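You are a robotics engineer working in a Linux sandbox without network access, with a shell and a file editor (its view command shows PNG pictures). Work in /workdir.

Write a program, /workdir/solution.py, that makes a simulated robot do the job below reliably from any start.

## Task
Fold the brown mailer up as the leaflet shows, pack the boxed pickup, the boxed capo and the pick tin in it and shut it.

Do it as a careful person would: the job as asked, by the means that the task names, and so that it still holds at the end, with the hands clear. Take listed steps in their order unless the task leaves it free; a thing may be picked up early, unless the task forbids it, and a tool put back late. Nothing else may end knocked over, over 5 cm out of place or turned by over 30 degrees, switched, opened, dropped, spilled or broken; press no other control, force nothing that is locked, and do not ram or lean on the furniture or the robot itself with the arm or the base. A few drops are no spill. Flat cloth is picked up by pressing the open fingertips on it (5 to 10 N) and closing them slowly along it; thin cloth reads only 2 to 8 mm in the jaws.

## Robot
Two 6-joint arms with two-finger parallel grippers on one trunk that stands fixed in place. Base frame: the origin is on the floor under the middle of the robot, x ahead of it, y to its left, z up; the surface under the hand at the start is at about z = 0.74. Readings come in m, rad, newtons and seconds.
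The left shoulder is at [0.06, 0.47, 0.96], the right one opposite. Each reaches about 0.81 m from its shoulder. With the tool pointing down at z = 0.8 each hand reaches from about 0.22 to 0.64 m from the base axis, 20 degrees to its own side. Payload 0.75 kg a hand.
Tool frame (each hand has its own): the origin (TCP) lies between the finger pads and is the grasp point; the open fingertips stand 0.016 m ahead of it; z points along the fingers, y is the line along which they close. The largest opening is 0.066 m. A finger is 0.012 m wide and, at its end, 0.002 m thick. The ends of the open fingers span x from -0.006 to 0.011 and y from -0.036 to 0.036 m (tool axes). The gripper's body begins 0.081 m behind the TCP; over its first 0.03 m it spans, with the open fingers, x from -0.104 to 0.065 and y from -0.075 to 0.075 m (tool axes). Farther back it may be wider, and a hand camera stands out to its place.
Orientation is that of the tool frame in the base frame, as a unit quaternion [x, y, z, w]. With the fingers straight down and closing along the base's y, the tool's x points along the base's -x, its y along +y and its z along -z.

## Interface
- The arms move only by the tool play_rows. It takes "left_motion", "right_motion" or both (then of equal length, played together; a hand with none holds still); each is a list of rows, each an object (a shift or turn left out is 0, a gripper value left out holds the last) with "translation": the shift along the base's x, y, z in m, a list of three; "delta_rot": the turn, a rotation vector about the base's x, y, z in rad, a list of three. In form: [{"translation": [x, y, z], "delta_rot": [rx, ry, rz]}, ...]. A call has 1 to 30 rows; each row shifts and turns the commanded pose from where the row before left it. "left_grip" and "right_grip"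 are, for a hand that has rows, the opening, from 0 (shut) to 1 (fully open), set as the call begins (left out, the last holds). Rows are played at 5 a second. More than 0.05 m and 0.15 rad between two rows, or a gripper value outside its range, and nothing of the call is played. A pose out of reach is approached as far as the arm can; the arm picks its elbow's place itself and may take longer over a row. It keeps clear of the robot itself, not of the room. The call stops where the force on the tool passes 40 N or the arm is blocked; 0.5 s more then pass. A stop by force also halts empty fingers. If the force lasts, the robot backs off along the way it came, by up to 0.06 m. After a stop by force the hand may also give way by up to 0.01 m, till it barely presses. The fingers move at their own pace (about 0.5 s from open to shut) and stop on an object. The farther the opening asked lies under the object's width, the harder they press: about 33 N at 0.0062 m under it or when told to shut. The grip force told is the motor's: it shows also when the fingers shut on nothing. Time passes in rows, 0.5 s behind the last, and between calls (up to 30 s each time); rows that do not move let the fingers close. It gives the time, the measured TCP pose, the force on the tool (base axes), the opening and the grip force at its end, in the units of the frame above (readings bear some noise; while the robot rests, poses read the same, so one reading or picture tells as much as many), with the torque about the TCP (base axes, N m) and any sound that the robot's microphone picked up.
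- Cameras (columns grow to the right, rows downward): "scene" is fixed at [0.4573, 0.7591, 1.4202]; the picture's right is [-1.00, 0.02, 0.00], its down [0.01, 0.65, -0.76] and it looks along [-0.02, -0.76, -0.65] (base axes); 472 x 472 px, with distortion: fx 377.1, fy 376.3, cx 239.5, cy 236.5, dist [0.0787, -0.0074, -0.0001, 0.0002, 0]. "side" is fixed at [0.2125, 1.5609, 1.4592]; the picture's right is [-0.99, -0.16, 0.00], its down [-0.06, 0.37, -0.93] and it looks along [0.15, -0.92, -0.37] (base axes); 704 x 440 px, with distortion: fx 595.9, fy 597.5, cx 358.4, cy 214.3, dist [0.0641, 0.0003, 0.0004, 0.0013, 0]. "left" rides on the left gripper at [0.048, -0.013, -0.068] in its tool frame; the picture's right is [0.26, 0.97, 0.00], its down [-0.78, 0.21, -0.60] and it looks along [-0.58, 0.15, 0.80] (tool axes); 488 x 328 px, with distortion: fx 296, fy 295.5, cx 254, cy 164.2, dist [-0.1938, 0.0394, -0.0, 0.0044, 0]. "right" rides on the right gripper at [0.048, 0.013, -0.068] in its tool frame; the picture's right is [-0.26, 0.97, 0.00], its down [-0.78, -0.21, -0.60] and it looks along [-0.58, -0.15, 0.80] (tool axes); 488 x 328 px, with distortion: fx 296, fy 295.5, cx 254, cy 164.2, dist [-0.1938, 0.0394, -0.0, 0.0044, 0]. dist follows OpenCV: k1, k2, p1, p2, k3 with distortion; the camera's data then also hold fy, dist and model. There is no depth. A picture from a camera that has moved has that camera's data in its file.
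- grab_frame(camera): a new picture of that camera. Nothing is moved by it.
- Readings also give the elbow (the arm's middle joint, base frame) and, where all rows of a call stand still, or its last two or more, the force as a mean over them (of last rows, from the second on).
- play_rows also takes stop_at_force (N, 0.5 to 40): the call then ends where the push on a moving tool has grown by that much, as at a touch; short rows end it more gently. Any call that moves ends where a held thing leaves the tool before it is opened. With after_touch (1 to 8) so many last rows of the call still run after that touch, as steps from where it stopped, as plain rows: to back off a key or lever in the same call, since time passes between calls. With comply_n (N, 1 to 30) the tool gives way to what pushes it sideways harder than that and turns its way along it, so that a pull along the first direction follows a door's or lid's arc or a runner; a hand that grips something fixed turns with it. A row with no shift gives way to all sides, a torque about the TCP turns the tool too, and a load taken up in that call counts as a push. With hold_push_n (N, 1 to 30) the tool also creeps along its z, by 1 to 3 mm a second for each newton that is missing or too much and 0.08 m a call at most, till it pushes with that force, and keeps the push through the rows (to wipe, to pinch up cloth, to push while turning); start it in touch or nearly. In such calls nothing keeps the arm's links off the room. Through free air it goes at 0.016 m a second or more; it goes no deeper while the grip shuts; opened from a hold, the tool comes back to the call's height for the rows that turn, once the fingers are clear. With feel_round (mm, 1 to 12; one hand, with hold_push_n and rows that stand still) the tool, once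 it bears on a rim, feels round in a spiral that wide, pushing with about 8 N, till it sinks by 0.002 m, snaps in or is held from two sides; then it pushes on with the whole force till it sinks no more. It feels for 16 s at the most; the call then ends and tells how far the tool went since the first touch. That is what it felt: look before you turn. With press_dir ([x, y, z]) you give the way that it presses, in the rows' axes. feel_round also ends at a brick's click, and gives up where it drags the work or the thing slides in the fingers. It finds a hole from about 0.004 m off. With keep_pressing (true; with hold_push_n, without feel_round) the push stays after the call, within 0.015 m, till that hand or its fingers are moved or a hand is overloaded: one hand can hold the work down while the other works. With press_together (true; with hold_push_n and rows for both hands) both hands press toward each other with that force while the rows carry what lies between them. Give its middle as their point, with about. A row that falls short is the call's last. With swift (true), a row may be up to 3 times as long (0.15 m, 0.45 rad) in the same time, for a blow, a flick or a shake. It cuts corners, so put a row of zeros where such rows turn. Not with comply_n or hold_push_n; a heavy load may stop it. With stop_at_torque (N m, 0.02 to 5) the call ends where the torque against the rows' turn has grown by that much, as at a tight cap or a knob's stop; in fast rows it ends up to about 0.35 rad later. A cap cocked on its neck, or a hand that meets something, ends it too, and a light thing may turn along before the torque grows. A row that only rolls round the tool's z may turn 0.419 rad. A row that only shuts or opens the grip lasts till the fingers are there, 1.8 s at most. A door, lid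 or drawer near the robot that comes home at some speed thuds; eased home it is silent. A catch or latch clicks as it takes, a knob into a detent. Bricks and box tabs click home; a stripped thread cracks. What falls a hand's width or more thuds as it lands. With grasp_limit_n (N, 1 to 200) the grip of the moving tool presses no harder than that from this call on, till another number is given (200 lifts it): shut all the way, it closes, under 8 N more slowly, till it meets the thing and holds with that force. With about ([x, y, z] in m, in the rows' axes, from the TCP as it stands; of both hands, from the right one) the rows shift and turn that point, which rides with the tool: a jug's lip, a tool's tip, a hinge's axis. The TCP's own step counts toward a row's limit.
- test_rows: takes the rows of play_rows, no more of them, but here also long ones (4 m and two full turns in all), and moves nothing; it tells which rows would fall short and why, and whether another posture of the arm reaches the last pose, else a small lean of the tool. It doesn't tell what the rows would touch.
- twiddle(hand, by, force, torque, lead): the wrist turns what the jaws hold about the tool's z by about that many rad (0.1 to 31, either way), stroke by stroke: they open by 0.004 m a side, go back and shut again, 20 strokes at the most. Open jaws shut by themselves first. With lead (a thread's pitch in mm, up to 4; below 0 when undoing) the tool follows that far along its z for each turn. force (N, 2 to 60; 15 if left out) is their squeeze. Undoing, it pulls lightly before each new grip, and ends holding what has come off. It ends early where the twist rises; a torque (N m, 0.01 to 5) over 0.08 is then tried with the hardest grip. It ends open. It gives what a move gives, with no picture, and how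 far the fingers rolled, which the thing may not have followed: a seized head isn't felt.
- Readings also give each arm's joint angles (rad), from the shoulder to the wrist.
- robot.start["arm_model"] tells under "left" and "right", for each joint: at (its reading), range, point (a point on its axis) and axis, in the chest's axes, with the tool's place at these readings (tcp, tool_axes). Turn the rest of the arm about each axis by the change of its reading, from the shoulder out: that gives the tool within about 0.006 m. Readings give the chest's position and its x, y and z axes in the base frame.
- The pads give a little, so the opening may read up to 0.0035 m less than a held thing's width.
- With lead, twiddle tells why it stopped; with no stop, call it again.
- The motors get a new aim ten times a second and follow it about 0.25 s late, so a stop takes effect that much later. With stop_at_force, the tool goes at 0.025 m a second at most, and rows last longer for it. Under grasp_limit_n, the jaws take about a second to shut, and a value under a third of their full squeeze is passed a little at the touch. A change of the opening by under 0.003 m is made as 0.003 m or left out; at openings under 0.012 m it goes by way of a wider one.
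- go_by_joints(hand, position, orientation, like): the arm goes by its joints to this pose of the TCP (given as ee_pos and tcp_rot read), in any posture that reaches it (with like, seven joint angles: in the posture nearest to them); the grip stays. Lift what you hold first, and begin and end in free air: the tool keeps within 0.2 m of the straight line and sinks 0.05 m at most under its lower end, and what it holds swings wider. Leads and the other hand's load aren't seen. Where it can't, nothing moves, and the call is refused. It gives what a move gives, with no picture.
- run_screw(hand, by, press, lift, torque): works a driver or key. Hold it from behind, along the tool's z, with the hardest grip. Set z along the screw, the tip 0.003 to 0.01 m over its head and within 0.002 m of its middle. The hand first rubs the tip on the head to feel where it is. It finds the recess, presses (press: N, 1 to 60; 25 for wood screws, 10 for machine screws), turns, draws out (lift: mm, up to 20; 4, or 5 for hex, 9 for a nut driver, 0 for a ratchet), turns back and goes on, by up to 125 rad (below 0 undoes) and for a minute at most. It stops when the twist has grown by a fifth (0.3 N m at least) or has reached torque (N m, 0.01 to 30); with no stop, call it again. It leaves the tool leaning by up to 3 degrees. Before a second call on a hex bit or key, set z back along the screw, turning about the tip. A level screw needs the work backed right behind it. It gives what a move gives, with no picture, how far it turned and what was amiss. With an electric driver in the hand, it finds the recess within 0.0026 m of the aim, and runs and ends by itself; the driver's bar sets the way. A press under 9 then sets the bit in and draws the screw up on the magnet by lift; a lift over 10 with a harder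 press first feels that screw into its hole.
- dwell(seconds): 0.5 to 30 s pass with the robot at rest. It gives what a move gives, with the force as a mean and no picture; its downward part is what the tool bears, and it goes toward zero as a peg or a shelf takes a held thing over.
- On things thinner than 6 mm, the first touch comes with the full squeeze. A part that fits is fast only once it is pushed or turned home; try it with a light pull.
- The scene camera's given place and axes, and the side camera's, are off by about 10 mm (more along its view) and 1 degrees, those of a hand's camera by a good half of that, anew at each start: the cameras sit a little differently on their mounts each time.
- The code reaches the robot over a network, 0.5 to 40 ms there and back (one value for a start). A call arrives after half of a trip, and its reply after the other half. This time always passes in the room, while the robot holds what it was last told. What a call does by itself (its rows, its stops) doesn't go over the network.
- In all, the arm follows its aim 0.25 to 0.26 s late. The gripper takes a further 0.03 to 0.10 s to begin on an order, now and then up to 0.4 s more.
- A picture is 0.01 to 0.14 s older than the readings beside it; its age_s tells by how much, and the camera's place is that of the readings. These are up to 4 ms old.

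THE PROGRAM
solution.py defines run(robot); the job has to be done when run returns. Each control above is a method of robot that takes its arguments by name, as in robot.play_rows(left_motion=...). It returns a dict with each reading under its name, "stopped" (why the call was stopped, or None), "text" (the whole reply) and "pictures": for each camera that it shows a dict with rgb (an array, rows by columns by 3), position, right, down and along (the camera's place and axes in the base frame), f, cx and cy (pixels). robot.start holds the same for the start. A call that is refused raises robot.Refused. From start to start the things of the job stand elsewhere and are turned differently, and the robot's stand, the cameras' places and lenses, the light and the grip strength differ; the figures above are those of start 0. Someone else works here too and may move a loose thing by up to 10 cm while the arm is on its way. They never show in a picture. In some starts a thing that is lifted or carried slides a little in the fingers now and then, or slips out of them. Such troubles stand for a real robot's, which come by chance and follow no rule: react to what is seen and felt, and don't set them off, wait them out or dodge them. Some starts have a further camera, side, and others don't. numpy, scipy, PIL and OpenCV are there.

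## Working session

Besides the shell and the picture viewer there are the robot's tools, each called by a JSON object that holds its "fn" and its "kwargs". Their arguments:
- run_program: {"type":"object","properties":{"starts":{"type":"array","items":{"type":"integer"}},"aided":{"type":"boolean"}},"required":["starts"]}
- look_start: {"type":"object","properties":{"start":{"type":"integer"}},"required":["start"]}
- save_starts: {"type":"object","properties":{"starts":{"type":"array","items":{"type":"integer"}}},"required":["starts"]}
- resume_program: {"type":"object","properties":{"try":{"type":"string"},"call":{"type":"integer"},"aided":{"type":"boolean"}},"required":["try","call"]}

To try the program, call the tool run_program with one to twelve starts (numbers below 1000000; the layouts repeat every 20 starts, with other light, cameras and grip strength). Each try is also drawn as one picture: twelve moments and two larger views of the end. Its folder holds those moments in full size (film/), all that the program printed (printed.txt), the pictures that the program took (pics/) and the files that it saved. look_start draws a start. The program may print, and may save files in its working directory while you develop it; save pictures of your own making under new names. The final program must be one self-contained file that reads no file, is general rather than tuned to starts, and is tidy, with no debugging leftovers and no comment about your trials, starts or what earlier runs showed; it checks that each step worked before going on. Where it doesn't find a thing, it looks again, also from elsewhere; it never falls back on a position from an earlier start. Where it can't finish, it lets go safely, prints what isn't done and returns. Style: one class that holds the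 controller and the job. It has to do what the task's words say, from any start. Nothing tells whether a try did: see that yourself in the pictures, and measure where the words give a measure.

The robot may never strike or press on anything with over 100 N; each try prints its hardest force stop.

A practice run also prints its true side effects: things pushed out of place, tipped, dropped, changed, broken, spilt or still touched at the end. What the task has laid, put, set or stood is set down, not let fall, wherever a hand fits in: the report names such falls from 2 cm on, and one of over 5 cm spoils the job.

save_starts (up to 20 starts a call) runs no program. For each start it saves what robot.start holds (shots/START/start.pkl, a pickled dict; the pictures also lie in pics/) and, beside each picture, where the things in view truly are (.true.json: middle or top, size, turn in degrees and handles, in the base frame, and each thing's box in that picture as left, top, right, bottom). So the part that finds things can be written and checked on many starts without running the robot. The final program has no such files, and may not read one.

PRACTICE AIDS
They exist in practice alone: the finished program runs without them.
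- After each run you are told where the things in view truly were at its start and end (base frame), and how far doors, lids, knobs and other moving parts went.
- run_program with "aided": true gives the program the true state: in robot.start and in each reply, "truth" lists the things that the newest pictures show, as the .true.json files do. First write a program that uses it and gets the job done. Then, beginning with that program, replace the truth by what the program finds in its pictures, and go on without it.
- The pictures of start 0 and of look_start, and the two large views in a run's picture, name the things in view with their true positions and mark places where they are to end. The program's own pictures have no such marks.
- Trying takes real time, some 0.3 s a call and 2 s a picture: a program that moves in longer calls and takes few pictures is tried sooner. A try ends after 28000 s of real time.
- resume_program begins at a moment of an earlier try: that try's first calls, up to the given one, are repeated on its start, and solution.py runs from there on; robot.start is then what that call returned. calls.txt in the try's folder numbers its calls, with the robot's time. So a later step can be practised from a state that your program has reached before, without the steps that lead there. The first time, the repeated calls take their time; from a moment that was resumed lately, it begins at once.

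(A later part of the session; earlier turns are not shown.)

View /workdir/tmp/a.png

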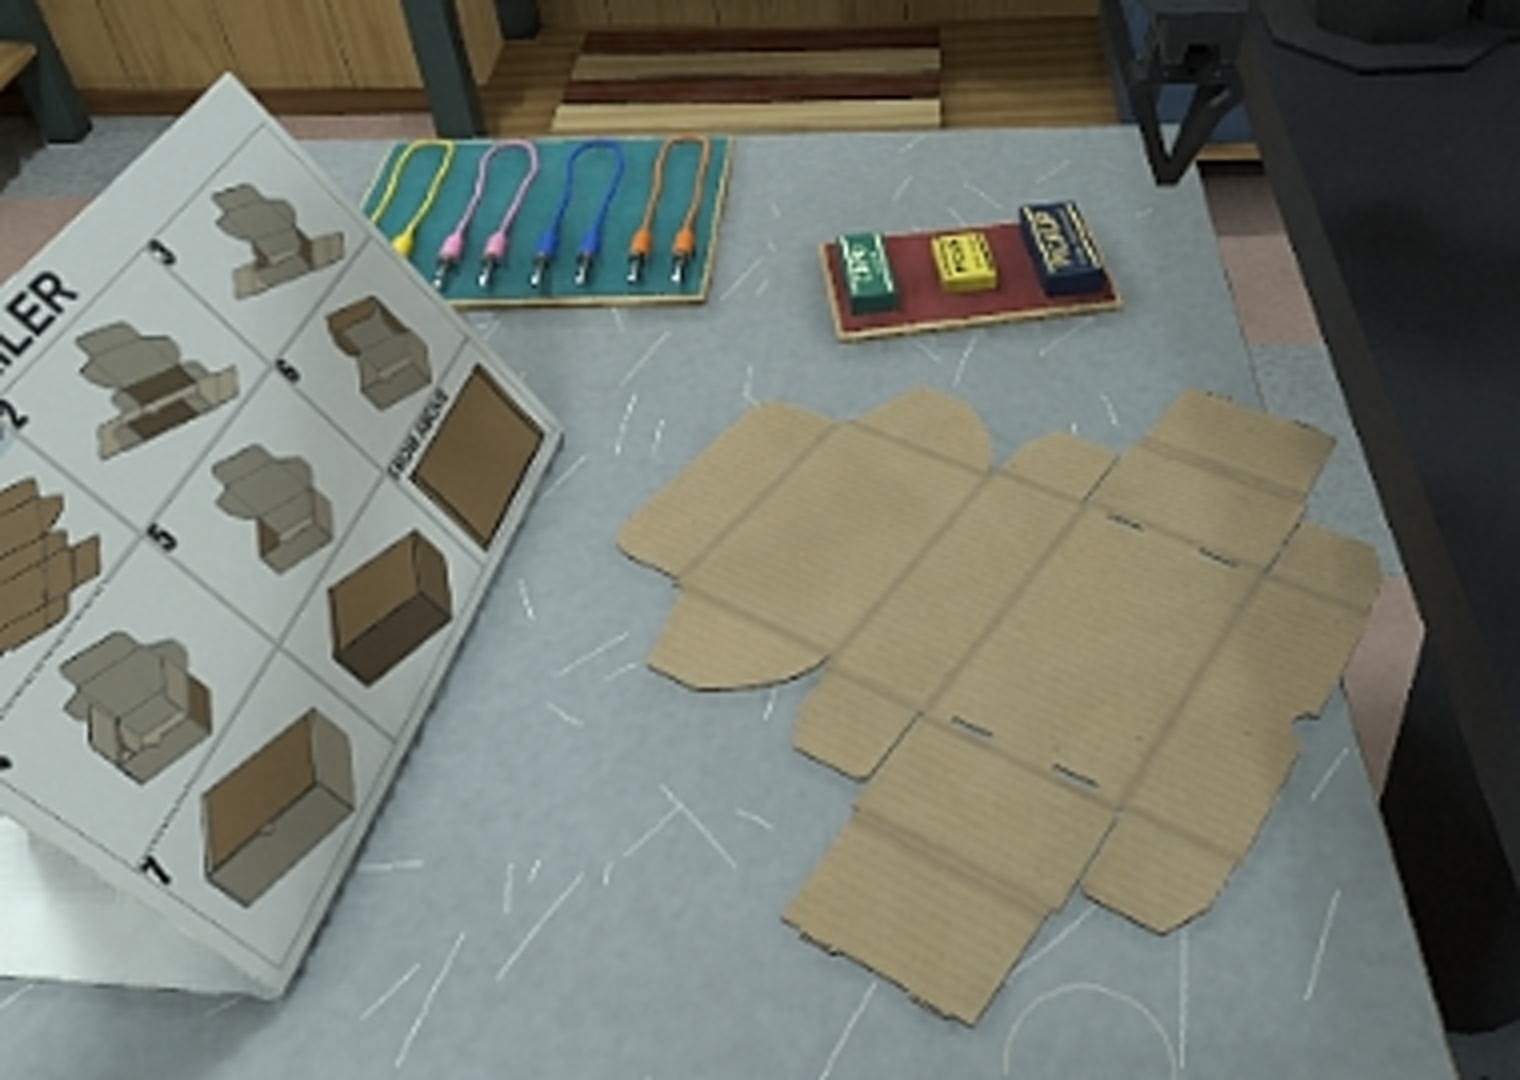

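View /workdir/tmp/sc0.png

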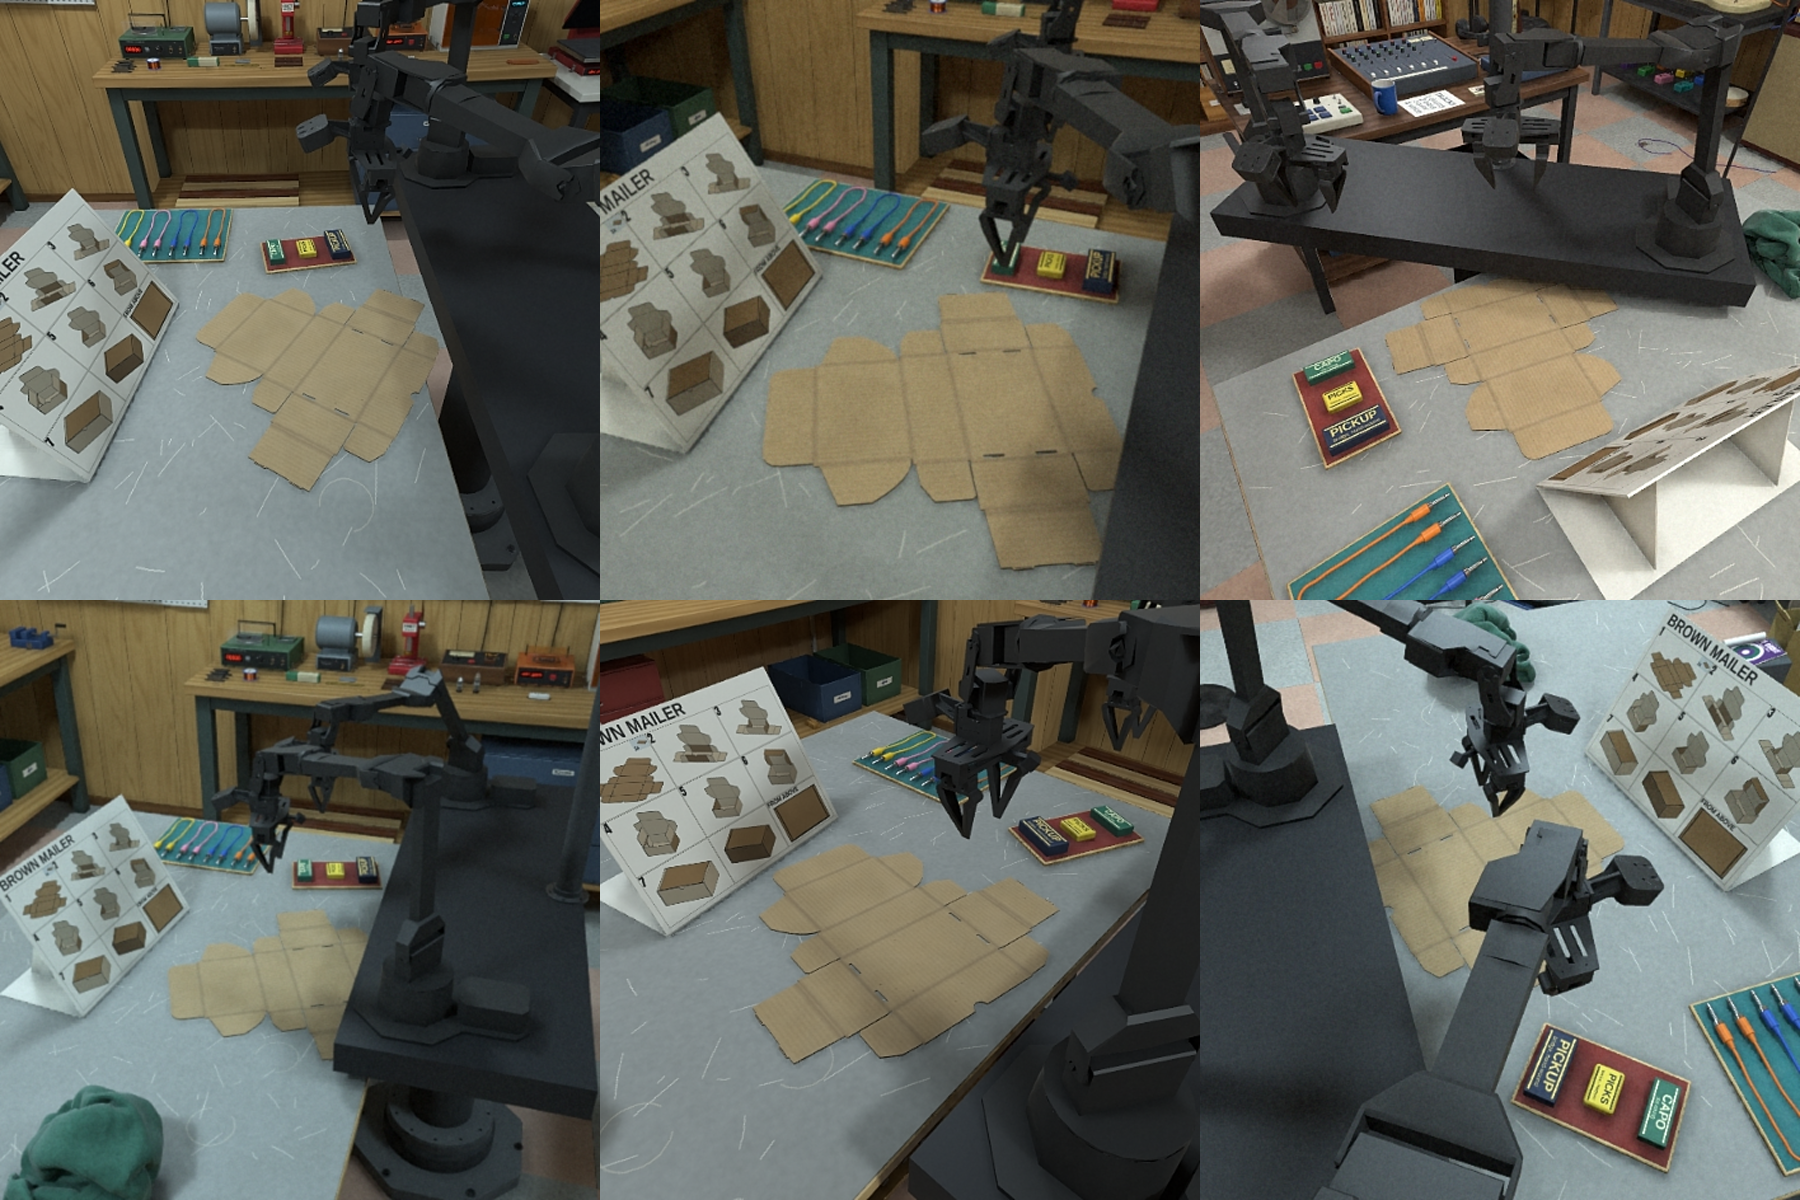

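View /workdir/tmp/sc6.png

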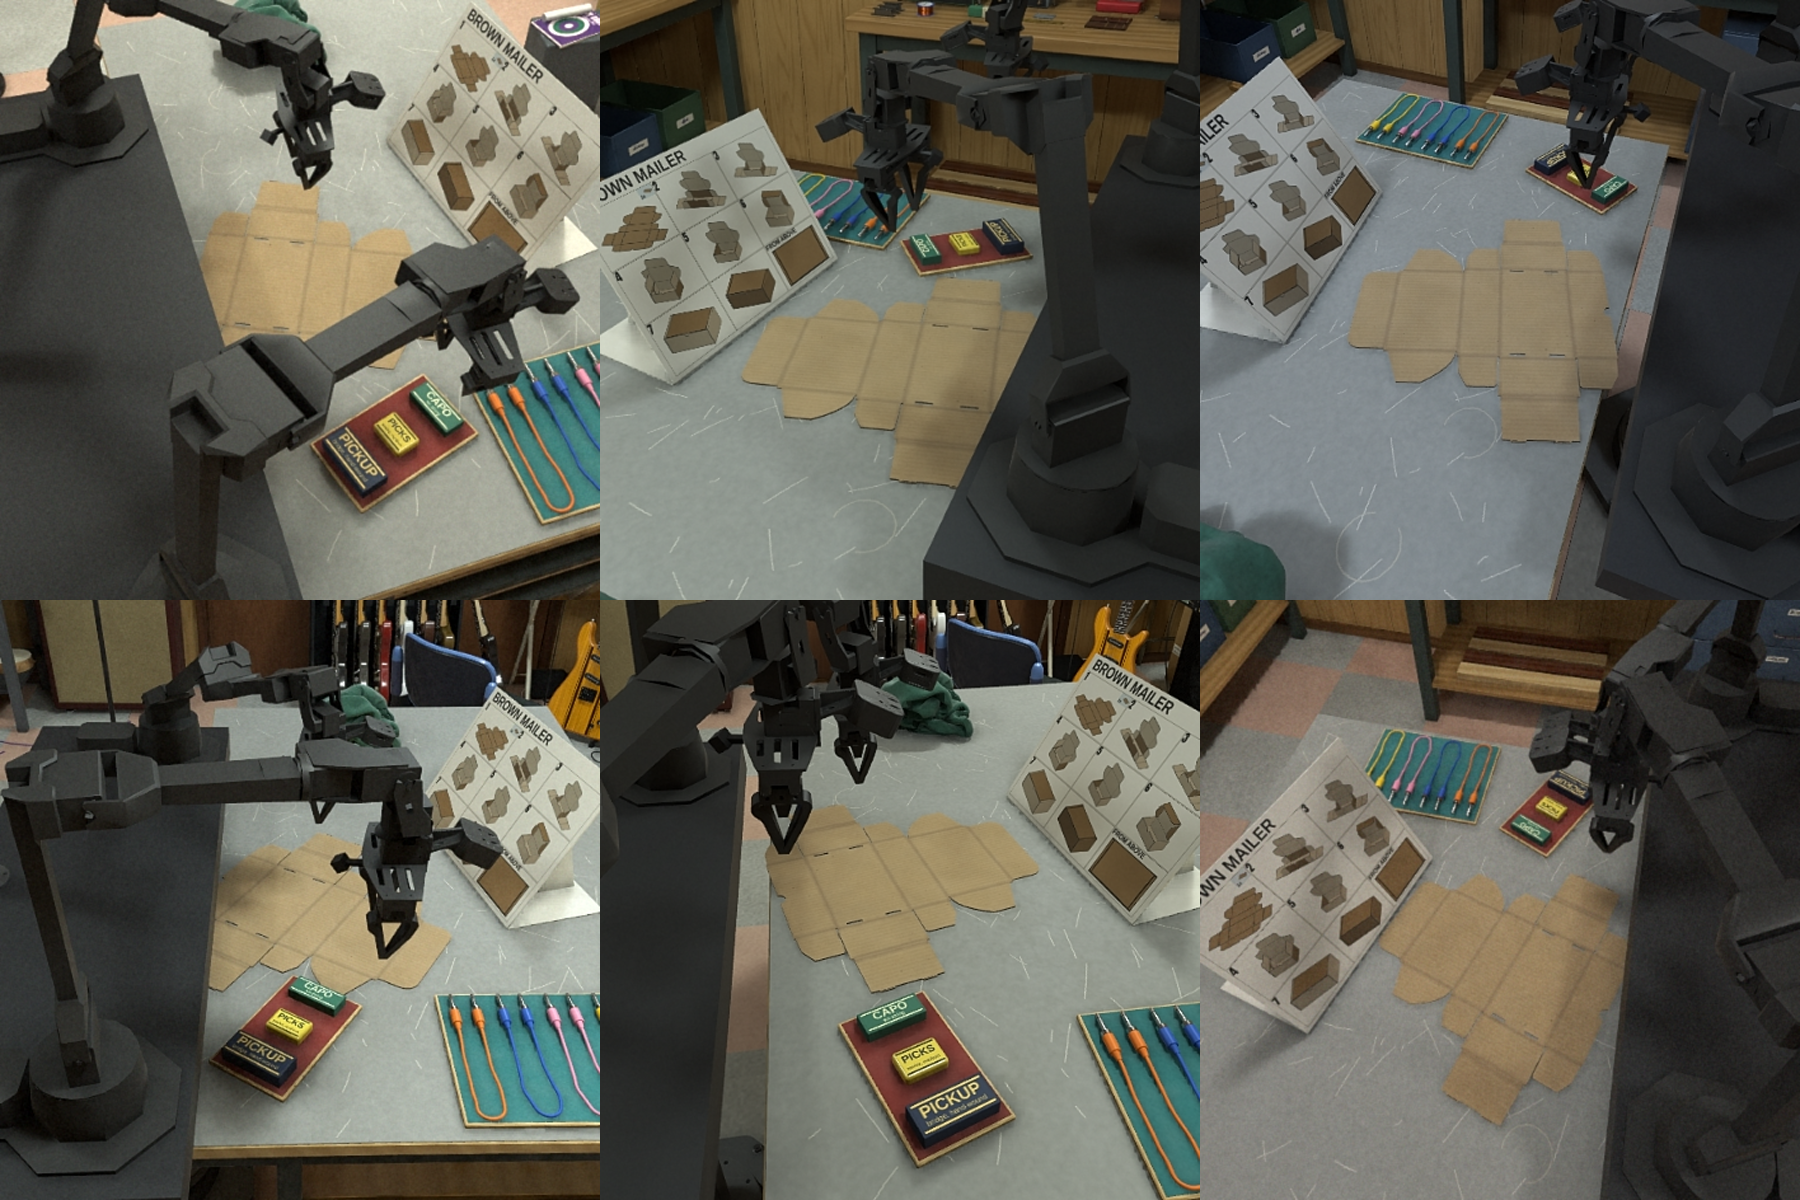

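View /workdir/tmp/sc12.png

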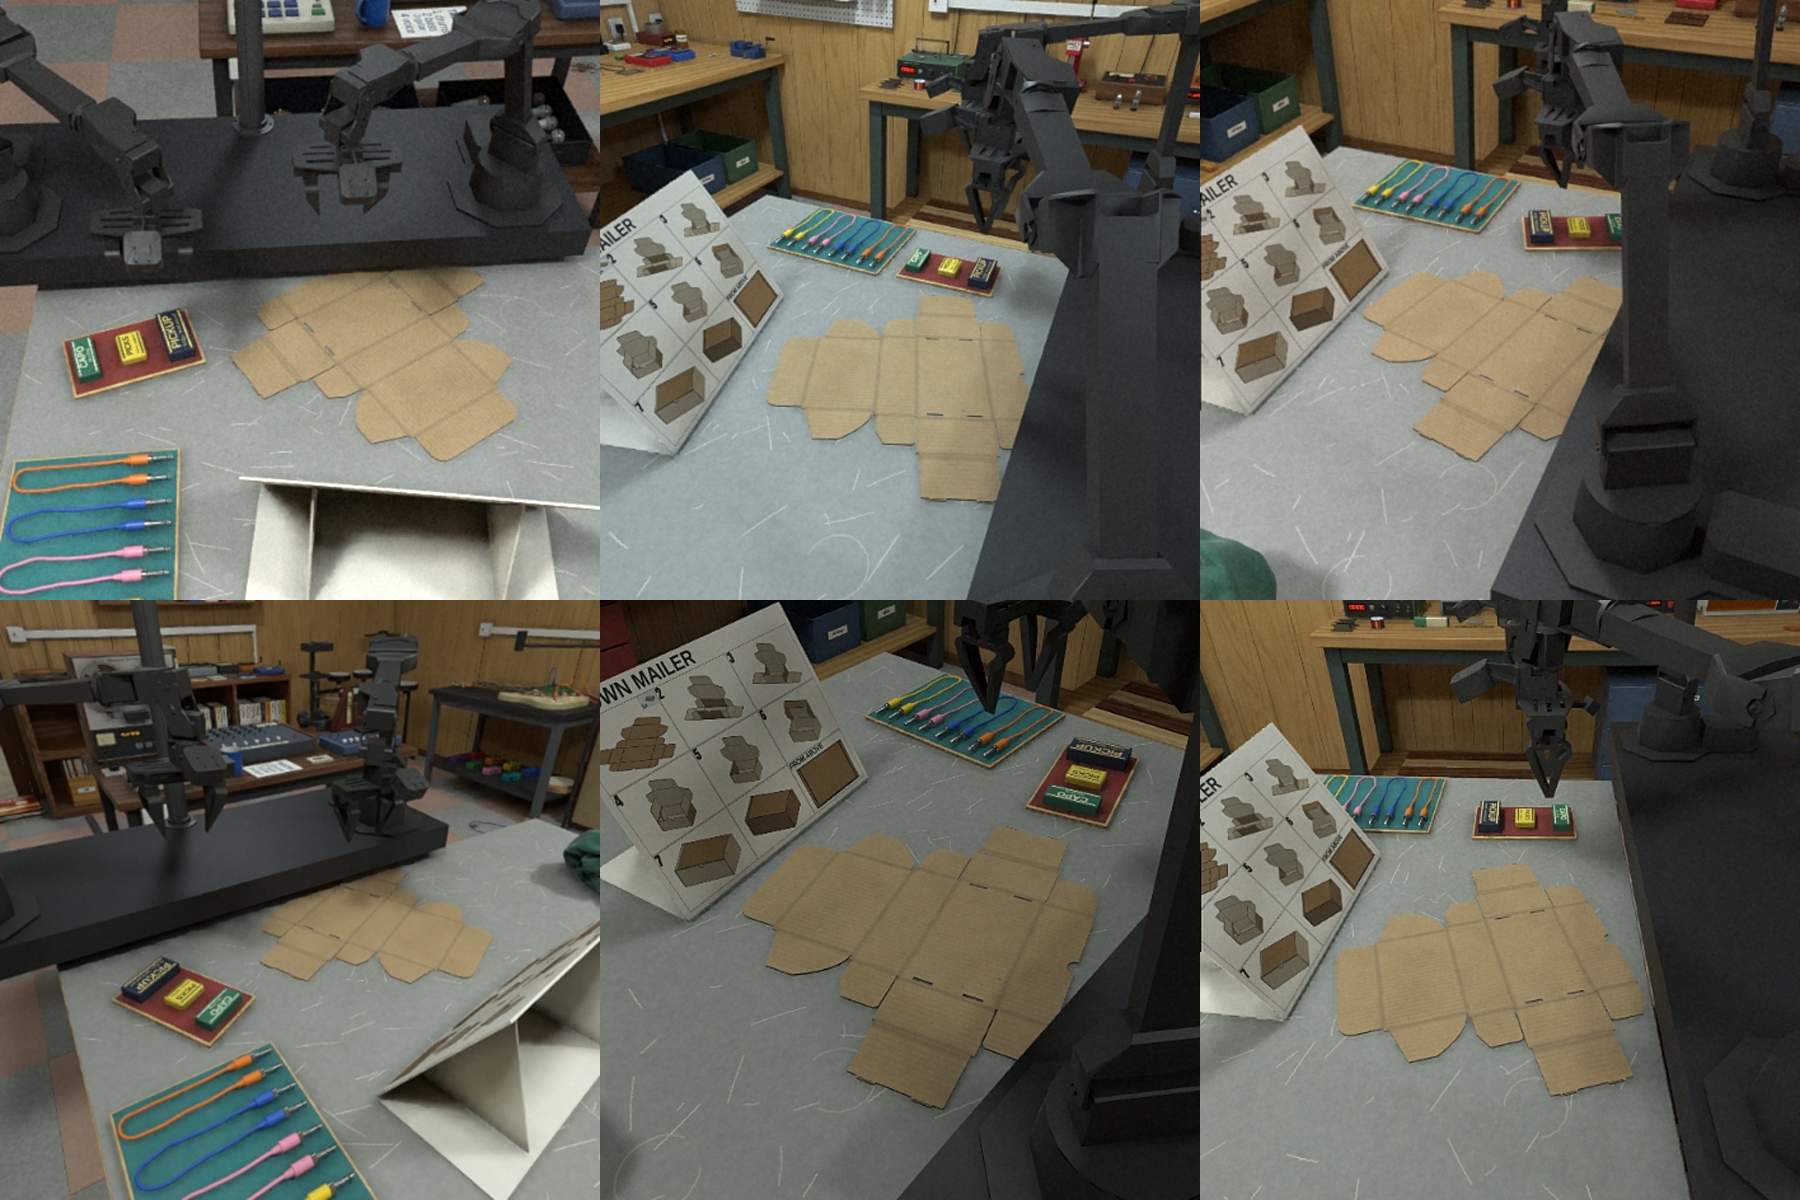

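```bash
cd /workdir; cat > tmp/tr.py <<'E'
import json,glob,pickle,numpy as np
np.set_printoptions(precision=4,suppress=True,linewidth=200)
allth={}
for s in range(20):
    T={}
    for f in glob.glob(f'shots/{s}/pics/*.true.json'):
        for t in json.load(open(f))['things']: T[t['name']]=t
    allth[s]=T
    m=T.get('brown mailer')
    d=pickle.load(open(f'shots/{s}/start.pkl','rb'))
    print(s,m['centre'],m['size'],m['yaw'],T.get('brown mailer inside',{}).get('size'),[ (k[:10],T[k]['centre'],T[k]['yaw'],T[k]['size']) for k in ['boxed pickup','boxed capo','pick tin'] if k in T], d['left_ee_pos'],d['right_ee_pos'],d['pictures']['scene']['position'],list(d['pictures']))
names=sorted({k for T in allth.values() for k in T})
print(names)
for n in names:
    if n.startswith('brown mailer ') and 'inside' not in n:
        L=[]
        for s,T in allth.items():
            if n in T:
                m=T['brown mailer'];a=np.radians(m['yaw']);R=np.array([[np.cos(a),np.sin(a),0],[-np.sin(a),np.cos(a),0],[0,0,1]])
                c=np.array(m['centre']);t=T[n]
                L.append(np.r_[R@(t['centre']-c),R@(t['pivot']-c),R@np.array(t['axis']),R@(np.array(t.get('handles',[c])[0])-c)])
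        L=np.array(L)
        print(f'{n[13:]:20s}',len(L),L.mean(0),L.std(0).max(),t['shut_open'])
E
python3 tmp/tr.py
```

```text
0 [0.358, 0.155, 0.741] [0.206, 0.123, 0.003] -122.0 [0.162, 0.096] [('boxed pick', [0.353, -0.239, 0.76], -81.0, [0.1, 0.045, 0.022]), ('boxed capo', [0.505, -0.215, 0.758], -81.0, [0.085, 0.036, 0.018]), ('pick tin', [0.429, -0.227, 0.757], -81.0, [0.06, 0.042, 0.016])] [0.3434, 0.0802, 1.0392] [0.3079, -0.1733, 1.0561] [0.4573 0.7591 1.4202] ['scene', 'right', 'left', 'side']
1 [0.333, 0.091, 0.741] [0.206, 0.123, 0.003] -62.0 [0.162, 0.096] [('boxed pick', [0.267, -0.246, 0.76], -84.0, [0.1, 0.045, 0.022]), ('boxed capo', [0.42, -0.232, 0.758], -84.0, [0.085, 0.036, 0.018]), ('pick tin', [0.344, -0.239, 0.757], -84.0, [0.06, 0.042, 0.016])] [0.3466, 0.0614, 0.9679] [0.3836, -0.307, 0.9695] [0.1947 0.7535 1.3819] ['scene', 'right', 'left', 'side']
2 [0.291, 0.113, 0.741] [0.206, 0.123, 0.003] -57.0 [0.162, 0.096] [('boxed pick', [0.605, -0.084, 0.76], 132.0, [0.1, 0.045, 0.022]), ('boxed capo', [0.491, -0.187, 0.758], 132.0, [0.085, 0.036, 0.018]), ('pick tin', [0.548, -0.135, 0.757], 132.0, [0.06, 0.042, 0.016])] [0.2664, 0.1124, 1.0704] [0.3608, -0.2094, 1.0388] [0.9939 0.2416 1.5042] ['scene', 'right', 'left', 'side']
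3 [0.265, 0.304, 0.741] [0.206, 0.123, 0.003] -64.0 [0.162, 0.096] [('boxed pick', [0.254, -0.122, 0.76], -75.0, [0.1, 0.045, 0.022]), ('boxed capo', [0.403, -0.082, 0.758], -75.0, [0.085, 0.036, 0.018]), ('pick tin', [0.329, -0.102, 0.757], -75.0, [0.06, 0.042, 0.016])] [0.3703, 0.2877, 0.9948] [0.3516, -0.0186, 0.9848] [-0.0104  1.5779  1.7226] ['scene', 'right', 'left', 'side']
4 [0.401, 0.32, 0.741] [0.206, 0.123, 0.003] -100.0 [0.162, 0.096] [('boxed pick', [0.428, -0.061, 0.76], 154.0, [0.1, 0.045, 0.022]), ('boxed capo', [0.361, -0.2, 0.758], 154.0, [0.085, 0.036, 0.018]), ('pick tin', [0.395, -0.13, 0.757], 154.0, [0.06, 0.042, 0.016])] [0.3559, 0.2678, 0.9772] [0.3398, -0.0915, 0.9742] [-0.0026  0.8079  1.3661] ['scene', 'right', 'left', 'side']
5 [0.307, 0.24, 0.741] [0.206, 0.123, 0.003] -77.0 [0.162, 0.096] [('boxed pick', [0.345, -0.133, 0.76], -132.0, [0.1, 0.045, 0.022]), ('boxed capo', [0.46, -0.235, 0.758], -132.0, [0.085, 0.036, 0.018]), ('pick tin', [0.403, -0.184, 0.757], -132.0, [0.06, 0.042, 0.016])] [0.3648, 0.2026, 0.9701] [0.3372, -0.102, 0.9931] [ 0.1657 -0.4256  1.6092] ['scene', 'right', 'left', 'side']
6 [0.294, 0.084, 0.741] [0.206, 0.123, 0.003] -115.0 [0.162, 0.096] [('boxed pick', [0.313, -0.288, 0.76], -73.0, [0.1, 0.045, 0.022]), ('boxed capo', [0.461, -0.244, 0.758], -73.0, [0.085, 0.036, 0.018]), ('pick tin', [0.387, -0.266, 0.757], -73.0, [0.06, 0.042, 0.016])] [0.346, 0.0674, 1.012] [0.4257, -0.3204, 1.0042] [ 0.0795 -0.769   1.8379] ['scene', 'right', 'left', 'side']
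7 [0.291, 0.181, 0.741] [0.206, 0.123, 0.003] -77.0 [0.162, 0.096] [('boxed pick', [0.328, -0.203, 0.76], -51.0, [0.1, 0.045, 0.022]), ('boxed capo', [0.449, -0.107, 0.758], -51.0, [0.085, 0.036, 0.018]), ('pick tin', [0.389, -0.155, 0.757], -51.0, [0.06, 0.042, 0.016])] [0.3816, 0.1674, 0.9814] [0.3174, -0.1547, 1.0237] [-0.0117  1.0871  1.4974] ['scene', 'right', 'left', 'side']
8 [0.367, 0.207, 0.741] [0.206, 0.123, 0.003] -71.0 [0.162, 0.096] [('boxed pick', [0.457, -0.231, 0.76], 65.0, [0.1, 0.045, 0.022]), ('boxed capo', [0.317, -0.166, 0.758], 65.0, [0.085, 0.036, 0.018]), ('pick tin', [0.387, -0.199, 0.757], 65.0, [0.06, 0.042, 0.016])] [0.3234, 0.1406, 1.0073] [0.3358, -0.1059, 0.9935] [0.2335 0.7914 1.4359] ['scene', 'right', 'left', 'side']
9 [0.283, 0.055, 0.741] [0.206, 0.123, 0.003] -123.0 [0.162, 0.096] [('boxed pick', [0.256, -0.338, 0.76], -35.0, [0.1, 0.045, 0.022]), ('boxed capo', [0.344, -0.212, 0.758], -35.0, [0.085, 0.036, 0.018]), ('pick tin', [0.3, -0.275, 0.757], -35.0, [0.06, 0.042, 0.016])] [0.3517, -0.0058, 0.9863] [0.4061, -0.4066, 1.048] [ 0.2874 -1.111   1.6201] ['scene', 'right', 'left', 'side']
10 [0.364, 0.234, 0.741] [0.206, 0.123, 0.003] -77.0 [0.162, 0.096] [('boxed pick', [0.435, -0.225, 0.76], 19.0, [0.1, 0.045, 0.022]), ('boxed capo', [0.384, -0.079, 0.758], 19.0, [0.085, 0.036, 0.018]), ('pick tin', [0.409, -0.152, 0.757], 19.0, [0.06, 0.042, 0.016])] [0.3749, 0.183, 0.9985] [0.2816, -0.0644, 1.0627] [ 0.2991 -0.6385  1.4098] ['scene', 'right', 'left', 'side']
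11 [0.321, 0.233, 0.741] [0.206, 0.123, 0.003] -106.0 [0.162, 0.096] [('boxed pick', [0.342, -0.241, 0.76], -25.0, [0.1, 0.045, 0.022]), ('boxed capo', [0.406, -0.101, 0.758], -25.0, [0.085, 0.036, 0.018]), ('pick tin', [0.374, -0.171, 0.757], -25.0, [0.06, 0.042, 0.016])] [0.2615, 0.1238, 1.0746] [0.2796, -0.0682, 0.946] [0.3063 0.5954 1.6217] ['scene', 'right', 'left', 'side']
12 [0.276, 0.172, 0.741] [0.206, 0.123, 0.003] -61.0 [0.162, 0.096] [('boxed pick', [0.307, -0.162, 0.76], -164.0, [0.1, 0.045, 0.022]), ('boxed capo', [0.349, -0.31, 0.758], -164.0, [0.085, 0.036, 0.018]), ('pick tin', [0.328, -0.236, 0.757], -164.0, [0.06, 0.042, 0.016])] [0.335, 0.1117, 1.0503] [0.3802, -0.1698, 0.9898] [ 1.2289 -0.0348  1.8145] ['scene', 'right', 'left', 'side']
13 [0.318, 0.037, 0.741] [0.206, 0.123, 0.003] -68.0 [0.162, 0.096] [('boxed pick', [0.357, -0.29, 0.76], -87.0, [0.1, 0.045, 0.022]), ('boxed capo', [0.511, -0.283, 0.758], -87.0, [0.085, 0.036, 0.018]), ('pick tin', [0.434, -0.286, 0.757], -87.0, [0.06, 0.042, 0.016])] [0.2867, 0.0307, 1.0599] [0.4182, -0.3582, 1.0145] [0.1492 0.6825 1.3635] ['scene', 'right', 'left', 'side']
14 [0.293, 0.119, 0.741] [0.206, 0.123, 0.003] -103.0 [0.162, 0.096] [('boxed pick', [0.414, -0.248, 0.76], 113.0, [0.1, 0.045, 0.022]), ('boxed capo', [0.273, -0.308, 0.758], 113.0, [0.085, 0.036, 0.018]), ('pick tin', [0.344, -0.278, 0.757], 113.0, [0.06, 0.042, 0.016])] [0.2844, 0.047, 1.0393] [0.4228, -0.3338, 1.0032] [-0.0011  1.0451  1.5353] ['scene', 'right', 'left', 'side']
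15 [0.264, 0.215, 0.741] [0.206, 0.123, 0.003] -62.0 [0.162, 0.096] [('boxed pick', [0.297, -0.226, 0.76], -60.0, [0.1, 0.045, 0.022]), ('boxed capo', [0.43, -0.149, 0.758], -60.0, [0.085, 0.036, 0.018]), ('pick tin', [0.363, -0.188, 0.757], -60.0, [0.06, 0.042, 0.016])] [0.3714, 0.1896, 0.9844] [0.3294, -0.127, 1.0558] [ 1.0423 -0.3256  1.3519] ['scene', 'right', 'left', 'side']
16 [0.352, 0.249, 0.741] [0.206, 0.123, 0.003] -74.0 [0.162, 0.096] [('boxed pick', [0.449, -0.235, 0.76], 14.0, [0.1, 0.045, 0.022]), ('boxed capo', [0.411, -0.085, 0.758], 14.0, [0.085, 0.036, 0.018]), ('pick tin', [0.43, -0.16, 0.757], 14.0, [0.06, 0.042, 0.016])] [0.3558, 0.2196, 1.0718] [0.3322, -0.1168, 0.9866] [0.0098 0.779  1.3723] ['scene', 'right', 'left', 'side']
17 [0.344, 0.147, 0.741] [0.206, 0.123, 0.003] -72.0 [0.162, 0.096] [('boxed pick', [0.454, -0.25, 0.76], 92.0, [0.1, 0.045, 0.022]), ('boxed capo', [0.3, -0.256, 0.758], 92.0, [0.085, 0.036, 0.018]), ('pick tin', [0.377, -0.253, 0.757], 92.0, [0.06, 0.042, 0.016])] [0.3332, 0.1162, 1.0442] [0.3873, -0.2682, 1.0456] [0.3407 0.777  1.3868] ['scene', 'right', 'left', 'side']
18 [0.353, 0.311, 0.741] [0.206, 0.123, 0.003] -102.0 [0.162, 0.096] [('boxed pick', [0.402, -0.142, 0.76], 80.0, [0.1, 0.045, 0.022]), ('boxed capo', [0.25, -0.116, 0.758], 80.0, [0.085, 0.036, 0.018]), ('pick tin', [0.326, -0.129, 0.757], 80.0, [0.06, 0.042, 0.016])] [0.402, 0.3122, 1.0161] [0.3501, -0.0408, 1.0181] [-0.1538  0.8603  1.8251] ['scene', 'right', 'left', 'side']
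19 [0.287, 0.144, 0.741] [0.206, 0.123, 0.003] -56.0 [0.162, 0.096] [('boxed pick', [0.311, -0.176, 0.76], -110.0, [0.1, 0.045, 0.022]), ('boxed capo', [0.457, -0.227, 0.758], -110.0, [0.085, 0.036, 0.018]), ('pick tin', [0.384, -0.201, 0.757], -110.0, [0.06, 0.042, 0.016])] [0.2724, 0.0969, 1.0739] [0.3839, -0.1617, 0.9825] [0.1568 0.6966 1.534 ] ['scene', 'right', 'left', 'side']
['blue jack plug', 'boxed capo', 'boxed pickup', 'brown mailer', 'brown mailer back wall', 'brown mailer front wall', 'brown mailer inside', 'brown mailer left back ear', 'brown mailer left front ear', 'brown mailer left lid wing', 'brown mailer left outer wall', 'brown mailer left wall top', 'brown mailer lid', 'brown mailer right back ear', 'brown mailer right front ear', 'brown mailer right inner wall', 'brown mailer right lid wing', 'brown mailer right outer wall', 'brown mailer right wall top', 'brown mailer tuck flap', 'orange jack plug', 'orange patch cord', 'pick tin', 'red goods board']
back wall            19 [ 0.0001  0.096   0.      0.0001  0.0616  0.      1.     -0.001   0.      0.      0.      0.    ] 0.004668079316880755 [90.0, 0.0]
front wall           19 [-0.0002 -0.0959  0.     -0.0001 -0.0616  0.     -1.      0.0006  0.      0.      0.      0.    ] 0.0044650539845024605 [90.0, 0.0]
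left back ear        12 [-0.1274  0.0948  0.     -0.0996  0.0967  0.      0.0006  0.9994  0.     -0.149   0.0908  0.    ] 0.004591654852984431 [90.0, 0.0]
left front ear       8 [-0.1276 -0.0948  0.     -0.1    -0.0966  0.      0.0016  1.0004  0.     -0.1495 -0.0904  0.    ] 0.00432796072394146 [90.0, 0.0]
left lid wing        2 [-0.1181  0.19    0.     -0.0927  0.1879  0.     -0.0053  0.9977  0.     -0.1442  0.2025  0.    ] 0.0008724971677614157 [90.0, 0.0]
left outer wall      12 [-0.1379  0.      0.     -0.1032  0.0001  0.     -0.      1.0002  0.      0.      0.      0.    ] 0.004513712554070611 [90.0, 0.0]
left wall top        3 [-0.1757  0.      0.     -0.1724 -0.0001  0.      0.0012  1.0022  0.      0.      0.      0.    ] 0.0030179467331290953 [90.0, 0.0]
lid                  9 [ 0.0005  0.1903  0.      0.0004  0.1305  0.      1.0006 -0.0005  0.      0.      0.      0.    ] 0.004891838637828299 [90.0, 0.0]
right back ear       18 [ 0.1277  0.0945  0.      0.1001  0.0965  0.     -0.0005 -1.0001  0.      0.1495  0.0905  0.    ] 0.004587050320425433 [90.0, 0.0]
right front ear      16 [ 0.1274 -0.0951  0.      0.0999 -0.097   0.     -0.002  -1.0001  0.      0.1492 -0.0912  0.    ] 0.0043044549710366 [90.0, 0.0]
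right inner wall     16 [ 0.213  -0.0006  0.      0.1791 -0.0004  0.     -0.0023 -1.0006  0.      0.2394 -0.0005  0.    ] 0.004038421193877457 [90.0, 0.0]
right lid wing       8 [ 0.1186  0.1906  0.      0.0928  0.1885  0.     -0.0014 -1.0001  0.      0.1447  0.2027  0.    ] 0.005047136506201595 [90.0, 0.0]
right outer wall     20 [ 0.138  -0.0002  0.      0.1033 -0.0002  0.     -0.0009 -1.0001  0.      0.      0.      0.    ] 0.004556420300978208 [90.0, 0.0]
right wall top       18 [ 0.1759 -0.0003  0.      0.1723 -0.0003  0.     -0.001  -0.9999  0.      0.      0.      0.    ] 0.004547443785270315 [90.0, 0.0]
tuck flap            1 [-0.0002  0.2813  0.     -0.0003  0.2502  0.      0.9986  0.0046  0.     -0.0005  0.3037  0.    ] 0.0 [90.0, 0.0]
```

```bash
cd /workdir; cat > solution.py <<'E'
import numpy as np, cv2, time, pickle
from scipy.spatial.transform import Rotation as Rot
def tool(z, x):
    z=np.array(z,float);z/=np.linalg.norm(z);x=np.array(x,float);x-=z*(x@z);x/=np.linalg.norm(x)
    return Rot.from_matrix(np.c_[x,np.cross(z,x),z])
def run(robot):
    print([a for a in dir(robot) if not a.startswith('_')])
    print(robot.start.get('truth'))
    def go(h,p,R):
        try:
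            r=robot.go_by_joints(hand=h,position=list(p),orientation=list(R.as_quat()))
            print(r['text'],list(r.get('pictures',{})))
        except robot.Refused as e: print('REF',e)
    r=robot.play_rows(left_motion=[{'translation':[0,0,0.02]}]*2)
    print({k:(v if k!='pictures' else list(v)) for k,v in r.items()})
    go('left',[0.56,0.15,0.98],tool([0.7,0,-0.7],[-1,0,0]))
    r=robot.grab_frame(camera='left'); print({k:(v if k!='pictures' else list(v)) for k,v in r.items()})
    go('left',[0.58,0.15,1.0],tool([0.1,0,-0.7],[-1,0,0]))
    r=robot.grab_frame(camera='left')
    go('left',[0.60,0.15,0.92],tool([0.1,0,-0.7],[-1,0,0]))
    r=robot.grab_frame(camera='left')
    go('left',[0.30,0.15,0.98],tool([-0.5,0,-0.7],[-1,0,0]))
    r=robot.grab_frame(camera='left')
    go('left',[0.40,0.10,0.95],tool([-0.5,0,-0.7],[-1,0,0]))
    r=robot.grab_frame(camera='left')
    r=robot.grab_frame(camera='scene')
    r=robot.grab_frame(camera='side')
    print(robot.test_rows(left_motion=[{'translation':[0.5,0,0.02]}]))
E
```

```text
(no output)
```

{"fn": "run_program", "kwargs": {"starts": [0], "aided": true}}

```text
start 0: the program ran to its end; ended at 7 s after 14 calls; force stops 0; side effects: none; picture: runs/002_start0/film.png
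truly, at the start (base frame, m): brown mailer middle [0.358, 0.155, 0.741], turned -122.0 degrees; boxed pickup middle [0.353, -0.239, 0.76], turned -81.0 degrees; brown mailer inside top [0.361, 0.153, 0.743], turned -122.0 degrees; boxed capo middle [0.505, -0.215, 0.758], turned -81.0 degrees; pick tin middle [0.429, -0.227, 0.757], turned -81.0 degrees; brown mailer right outer wall middle [0.284, 0.038, 0.741], turned to 0.0 degrees (shut 90.0, open 0.0); brown mailer right back ear middle [0.369, -0.004, 0.741], turned to 0.0 degrees (shut 90.0, open 0.0); brown mailer right wall top middle [0.264, 0.006, 0.741], turned to 0.0 degrees (shut 90.0, open 0.0); brown mailer back wall middle [0.439, 0.103, 0.741], turned to -0.0 degrees (shut 90.0, open 0.0); brown mailer right front ear middle [0.209, 0.098, 0.741], turned to -0.0 degrees (shut 90.0, open 0.0); brown mailer right inner wall middle [0.244, -0.025, 0.741], turned to 0.0 degrees (shut 90.0, open 0.0); brown mailer front wall middle [0.277, 0.206, 0.741], turned to 0.0 degrees (shut 90.0, open 0.0); red goods board middle [0.427, -0.228, 0.744], turned -81.0 degrees; brown mailer right lid wing middle [0.456, -0.047, 0.741], turned to 0.0 degrees (shut 90.0, open 0.0); brown mailer lid middle [0.519, 0.053, 0.741], turned to -0.0 degrees (shut 90.0, open 0.0); brown mailer left back ear middle [0.506, 0.212, 0.741], turned to 0.0 degrees (shut 90.0, open 0.0)
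truly, at the end (base frame, m): brown mailer middle [0.358, 0.155, 0.741], turned -122.0 degrees; boxed pickup middle [0.353, -0.239, 0.76], turned -81.0 degrees; brown mailer inside top [0.361, 0.153, 0.743], turned -122.0 degrees; boxed capo middle [0.505, -0.215, 0.758], turned -81.0 degrees; pick tin middle [0.429, -0.227, 0.757], turned -81.0 degrees; brown mailer back wall middle [0.439, 0.103, 0.741], turned to -0.0 degrees (shut 90.0, open 0.0); brown mailer right back ear middle [0.369, -0.004, 0.741], turned to 0.0 degrees (shut 90.0, open 0.0); brown mailer lid middle [0.519, 0.053, 0.741], turned to -0.0 degrees (shut 90.0, open 0.0); brown mailer right outer wall middle [0.284, 0.038, 0.741], turned to 0.0 degrees (shut 90.0, open 0.0); brown mailer right lid wing middle [0.456, -0.047, 0.741], turned to 0.0 degrees (shut 90.0, open 0.0); brown mailer right wall top middle [0.264, 0.006, 0.741], turned to 0.0 degrees (shut 90.0, open 0.0); brown mailer left back ear middle [0.506, 0.212, 0.741], turned to 0.0 degrees (shut 90.0, open 0.0); brown mailer front wall middle [0.277, 0.206, 0.741], turned to 0.0 degrees (shut 90.0, open 0.0); brown mailer left outer wall middle [0.431, 0.271, 0.741], turned to 0.0 degrees (shut 90.0, open 0.0); brown mailer left lid wing middle [0.582, 0.152, 0.741], turned to 0.0 degrees (shut 90.0, open 0.0); brown mailer right inner wall middle [0.244, -0.025, 0.741], turned to 0.0 degrees (shut 90.0, open 0.0)
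truly, parts that move: brown mailer right outer wall turns from 90 (shut) to 0 (open) degrees: 0 at the start, 0 to 0 on the way, 0 at the end; brown mailer right back ear turns from 90 (shut) to 0 (open) degrees: 0 at the start, 0 to 0 on the way, 0 at the end; brown mailer right wall top turns from 90 (shut) to 0 (open) degrees: 0 at the start, 0 to 0 on the way, 0 at the end; brown mailer back wall turns from 90 (shut) to 0 (open) degrees: -0 at the start, -0 to -0 on the way, -0 at the end; brown mailer right front ear turns from 90 (shut) to 0 (open) degrees: -0 at the start, -0 to -0 on the way, -0 at the end; brown mailer right inner wall turns from 90 (shut) to 0 (open) degrees: 0 at the start, 0 to 0 on the way, 0 at the end; brown mailer front wall turns from 90 (shut) to 0 (open) degrees: 0 at the start, 0 to 0 on the way, 0 at the end; brown mailer right lid wing turns from 90 (shut) to 0 (open) degrees: 0 at the start, 0 to 0 on the way, 0 at the end
e': [0.085, 0.036, 0.018], 'yaw': -81.0, 'tilt': 0, 'foot_top_z': [0.749, 0.767]}, {'name': 'pick tin', 'centre': [0.429, -0.227, 0.757], 'size': [0.06, 0.042, 0.016], 'yaw': -81.0, 'tilt': 0, 'foot_top_z': [0.749, 0.765]}, {'name': 'brown mailer back wall', 'centre': [0.439, 0.103, 0.741], 'moves': 'turns', 'axis': [-0.53, -0.85, 0.0], 'pivot': [0.41, 0.122, 0.741], 'now': -0.0, 'shut_open': [90.0, 0.0]}, {'name': 'brown mailer right back ear', 'centre': [0.369, -0.004, 0.741], 'handles': [[0.354, -0.02, 0.741]], 'moves': 'turns', 'axis': [-0.85, 0.53, 0.0], 'pivot': [0.386, 0.019, 0.741], 'now': 0.0, 'shut_open': [90.0, 0.0]}, {'name': 'brown mailer lid', 'centre': [0.519, 0.053, 0.741], 'moves': 'turns', 'axis': [-0.53, -0.85, 0.0], 'pivot': [0.468, 0.085, 0.741], 'now': -0.0, 'shut_open': [90.0, 0.0]}, {'name':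 'brown mailer right outer wall', 'centre': [0.284, 0.038, 0.741], 'moves': 'turns', 'axis': [-0.85, 0.53, 0.0], 'pivot': [0.302, 0.067, 0.741], 'now': 0.0, 'shut_open': [90.0, 0.0]}, {'name': 'brown mailer right lid wing', 'centre': [0.456, -0.047, 0.741], 'handles': [[0.452, -0.076, 0.741]], 'moves': 'turns', 'axis': [-0.85, 0.53, 0.0], 'pivot': [0.468, -0.024, 0.741], 'now': 0.0, 'shut_open': [90.0, 0.0]}, {'name': 'brown mailer right wall top', 'centre': [0.264, 0.006, 0.741], 'moves': 'turns', 'axis': [-0.85, 0.53, 0.0], 'pivot': [0.266, 0.009, 0.741], 'now': 0.0, 'shut_open': [90.0, 0.0]}, {'name': 'brown mailer left back ear', 'centre': [0.506, 0.212, 0.741], 'handles': [[0.514, 0.232, 0.741]], 'moves': 'turns', 'axis': [0.85, -0.53, 0.0], 'pivot': [0.493, 0.187, 0.741], 'now': 0.0, 'shut_open': [90.0, 0.0]}, {'name': 'brown mailer front wall', 'centre': [0.277, 0.206, 0.741], 'moves': 'turns', 'axis': [0.53, 0.85, 0.0], 'pivot': [0.306, 0.188, 0.741], 'now': 0.0, 'shut_open': [90.0, 0.0]}, {'name': 'brown mailer left outer wall', 'centre': [0.431, 0.271, 0.741], 'moves': 'turns', 'axis': [0.85, -0.53, 0.0], 'pivot': [0.413, 0.242, 0.741], 'now': 0.0, 'shut_open': [90.0, 0.0]}, {'name': 'brown mailer left lid wing', 'centre': [0.582, 0.152, 0.741], 'handles': [[0.606, 0.168, 0.741]], 'moves': 'turns', 'axis': [0.85, -0.53, 0.0], 'pivot': [0.566, 0.132, 0.741], 'now': 0.0, 'shut_open': [90.0, 0.0]}, {'name': 'brown mailer right front ear', 'centre': [0.209, 0.098, 0.741], 'handles': [[0.201, 0.077, 0.741]], 'moves': 'turns', 'axis': [-0.85, 0.53, 0.0], 'pivot': [0.222, 0.122, 0.741], 'now': -0.0, 'shut_open': [90.0, 0.0]}], 'pictures': {}}
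```

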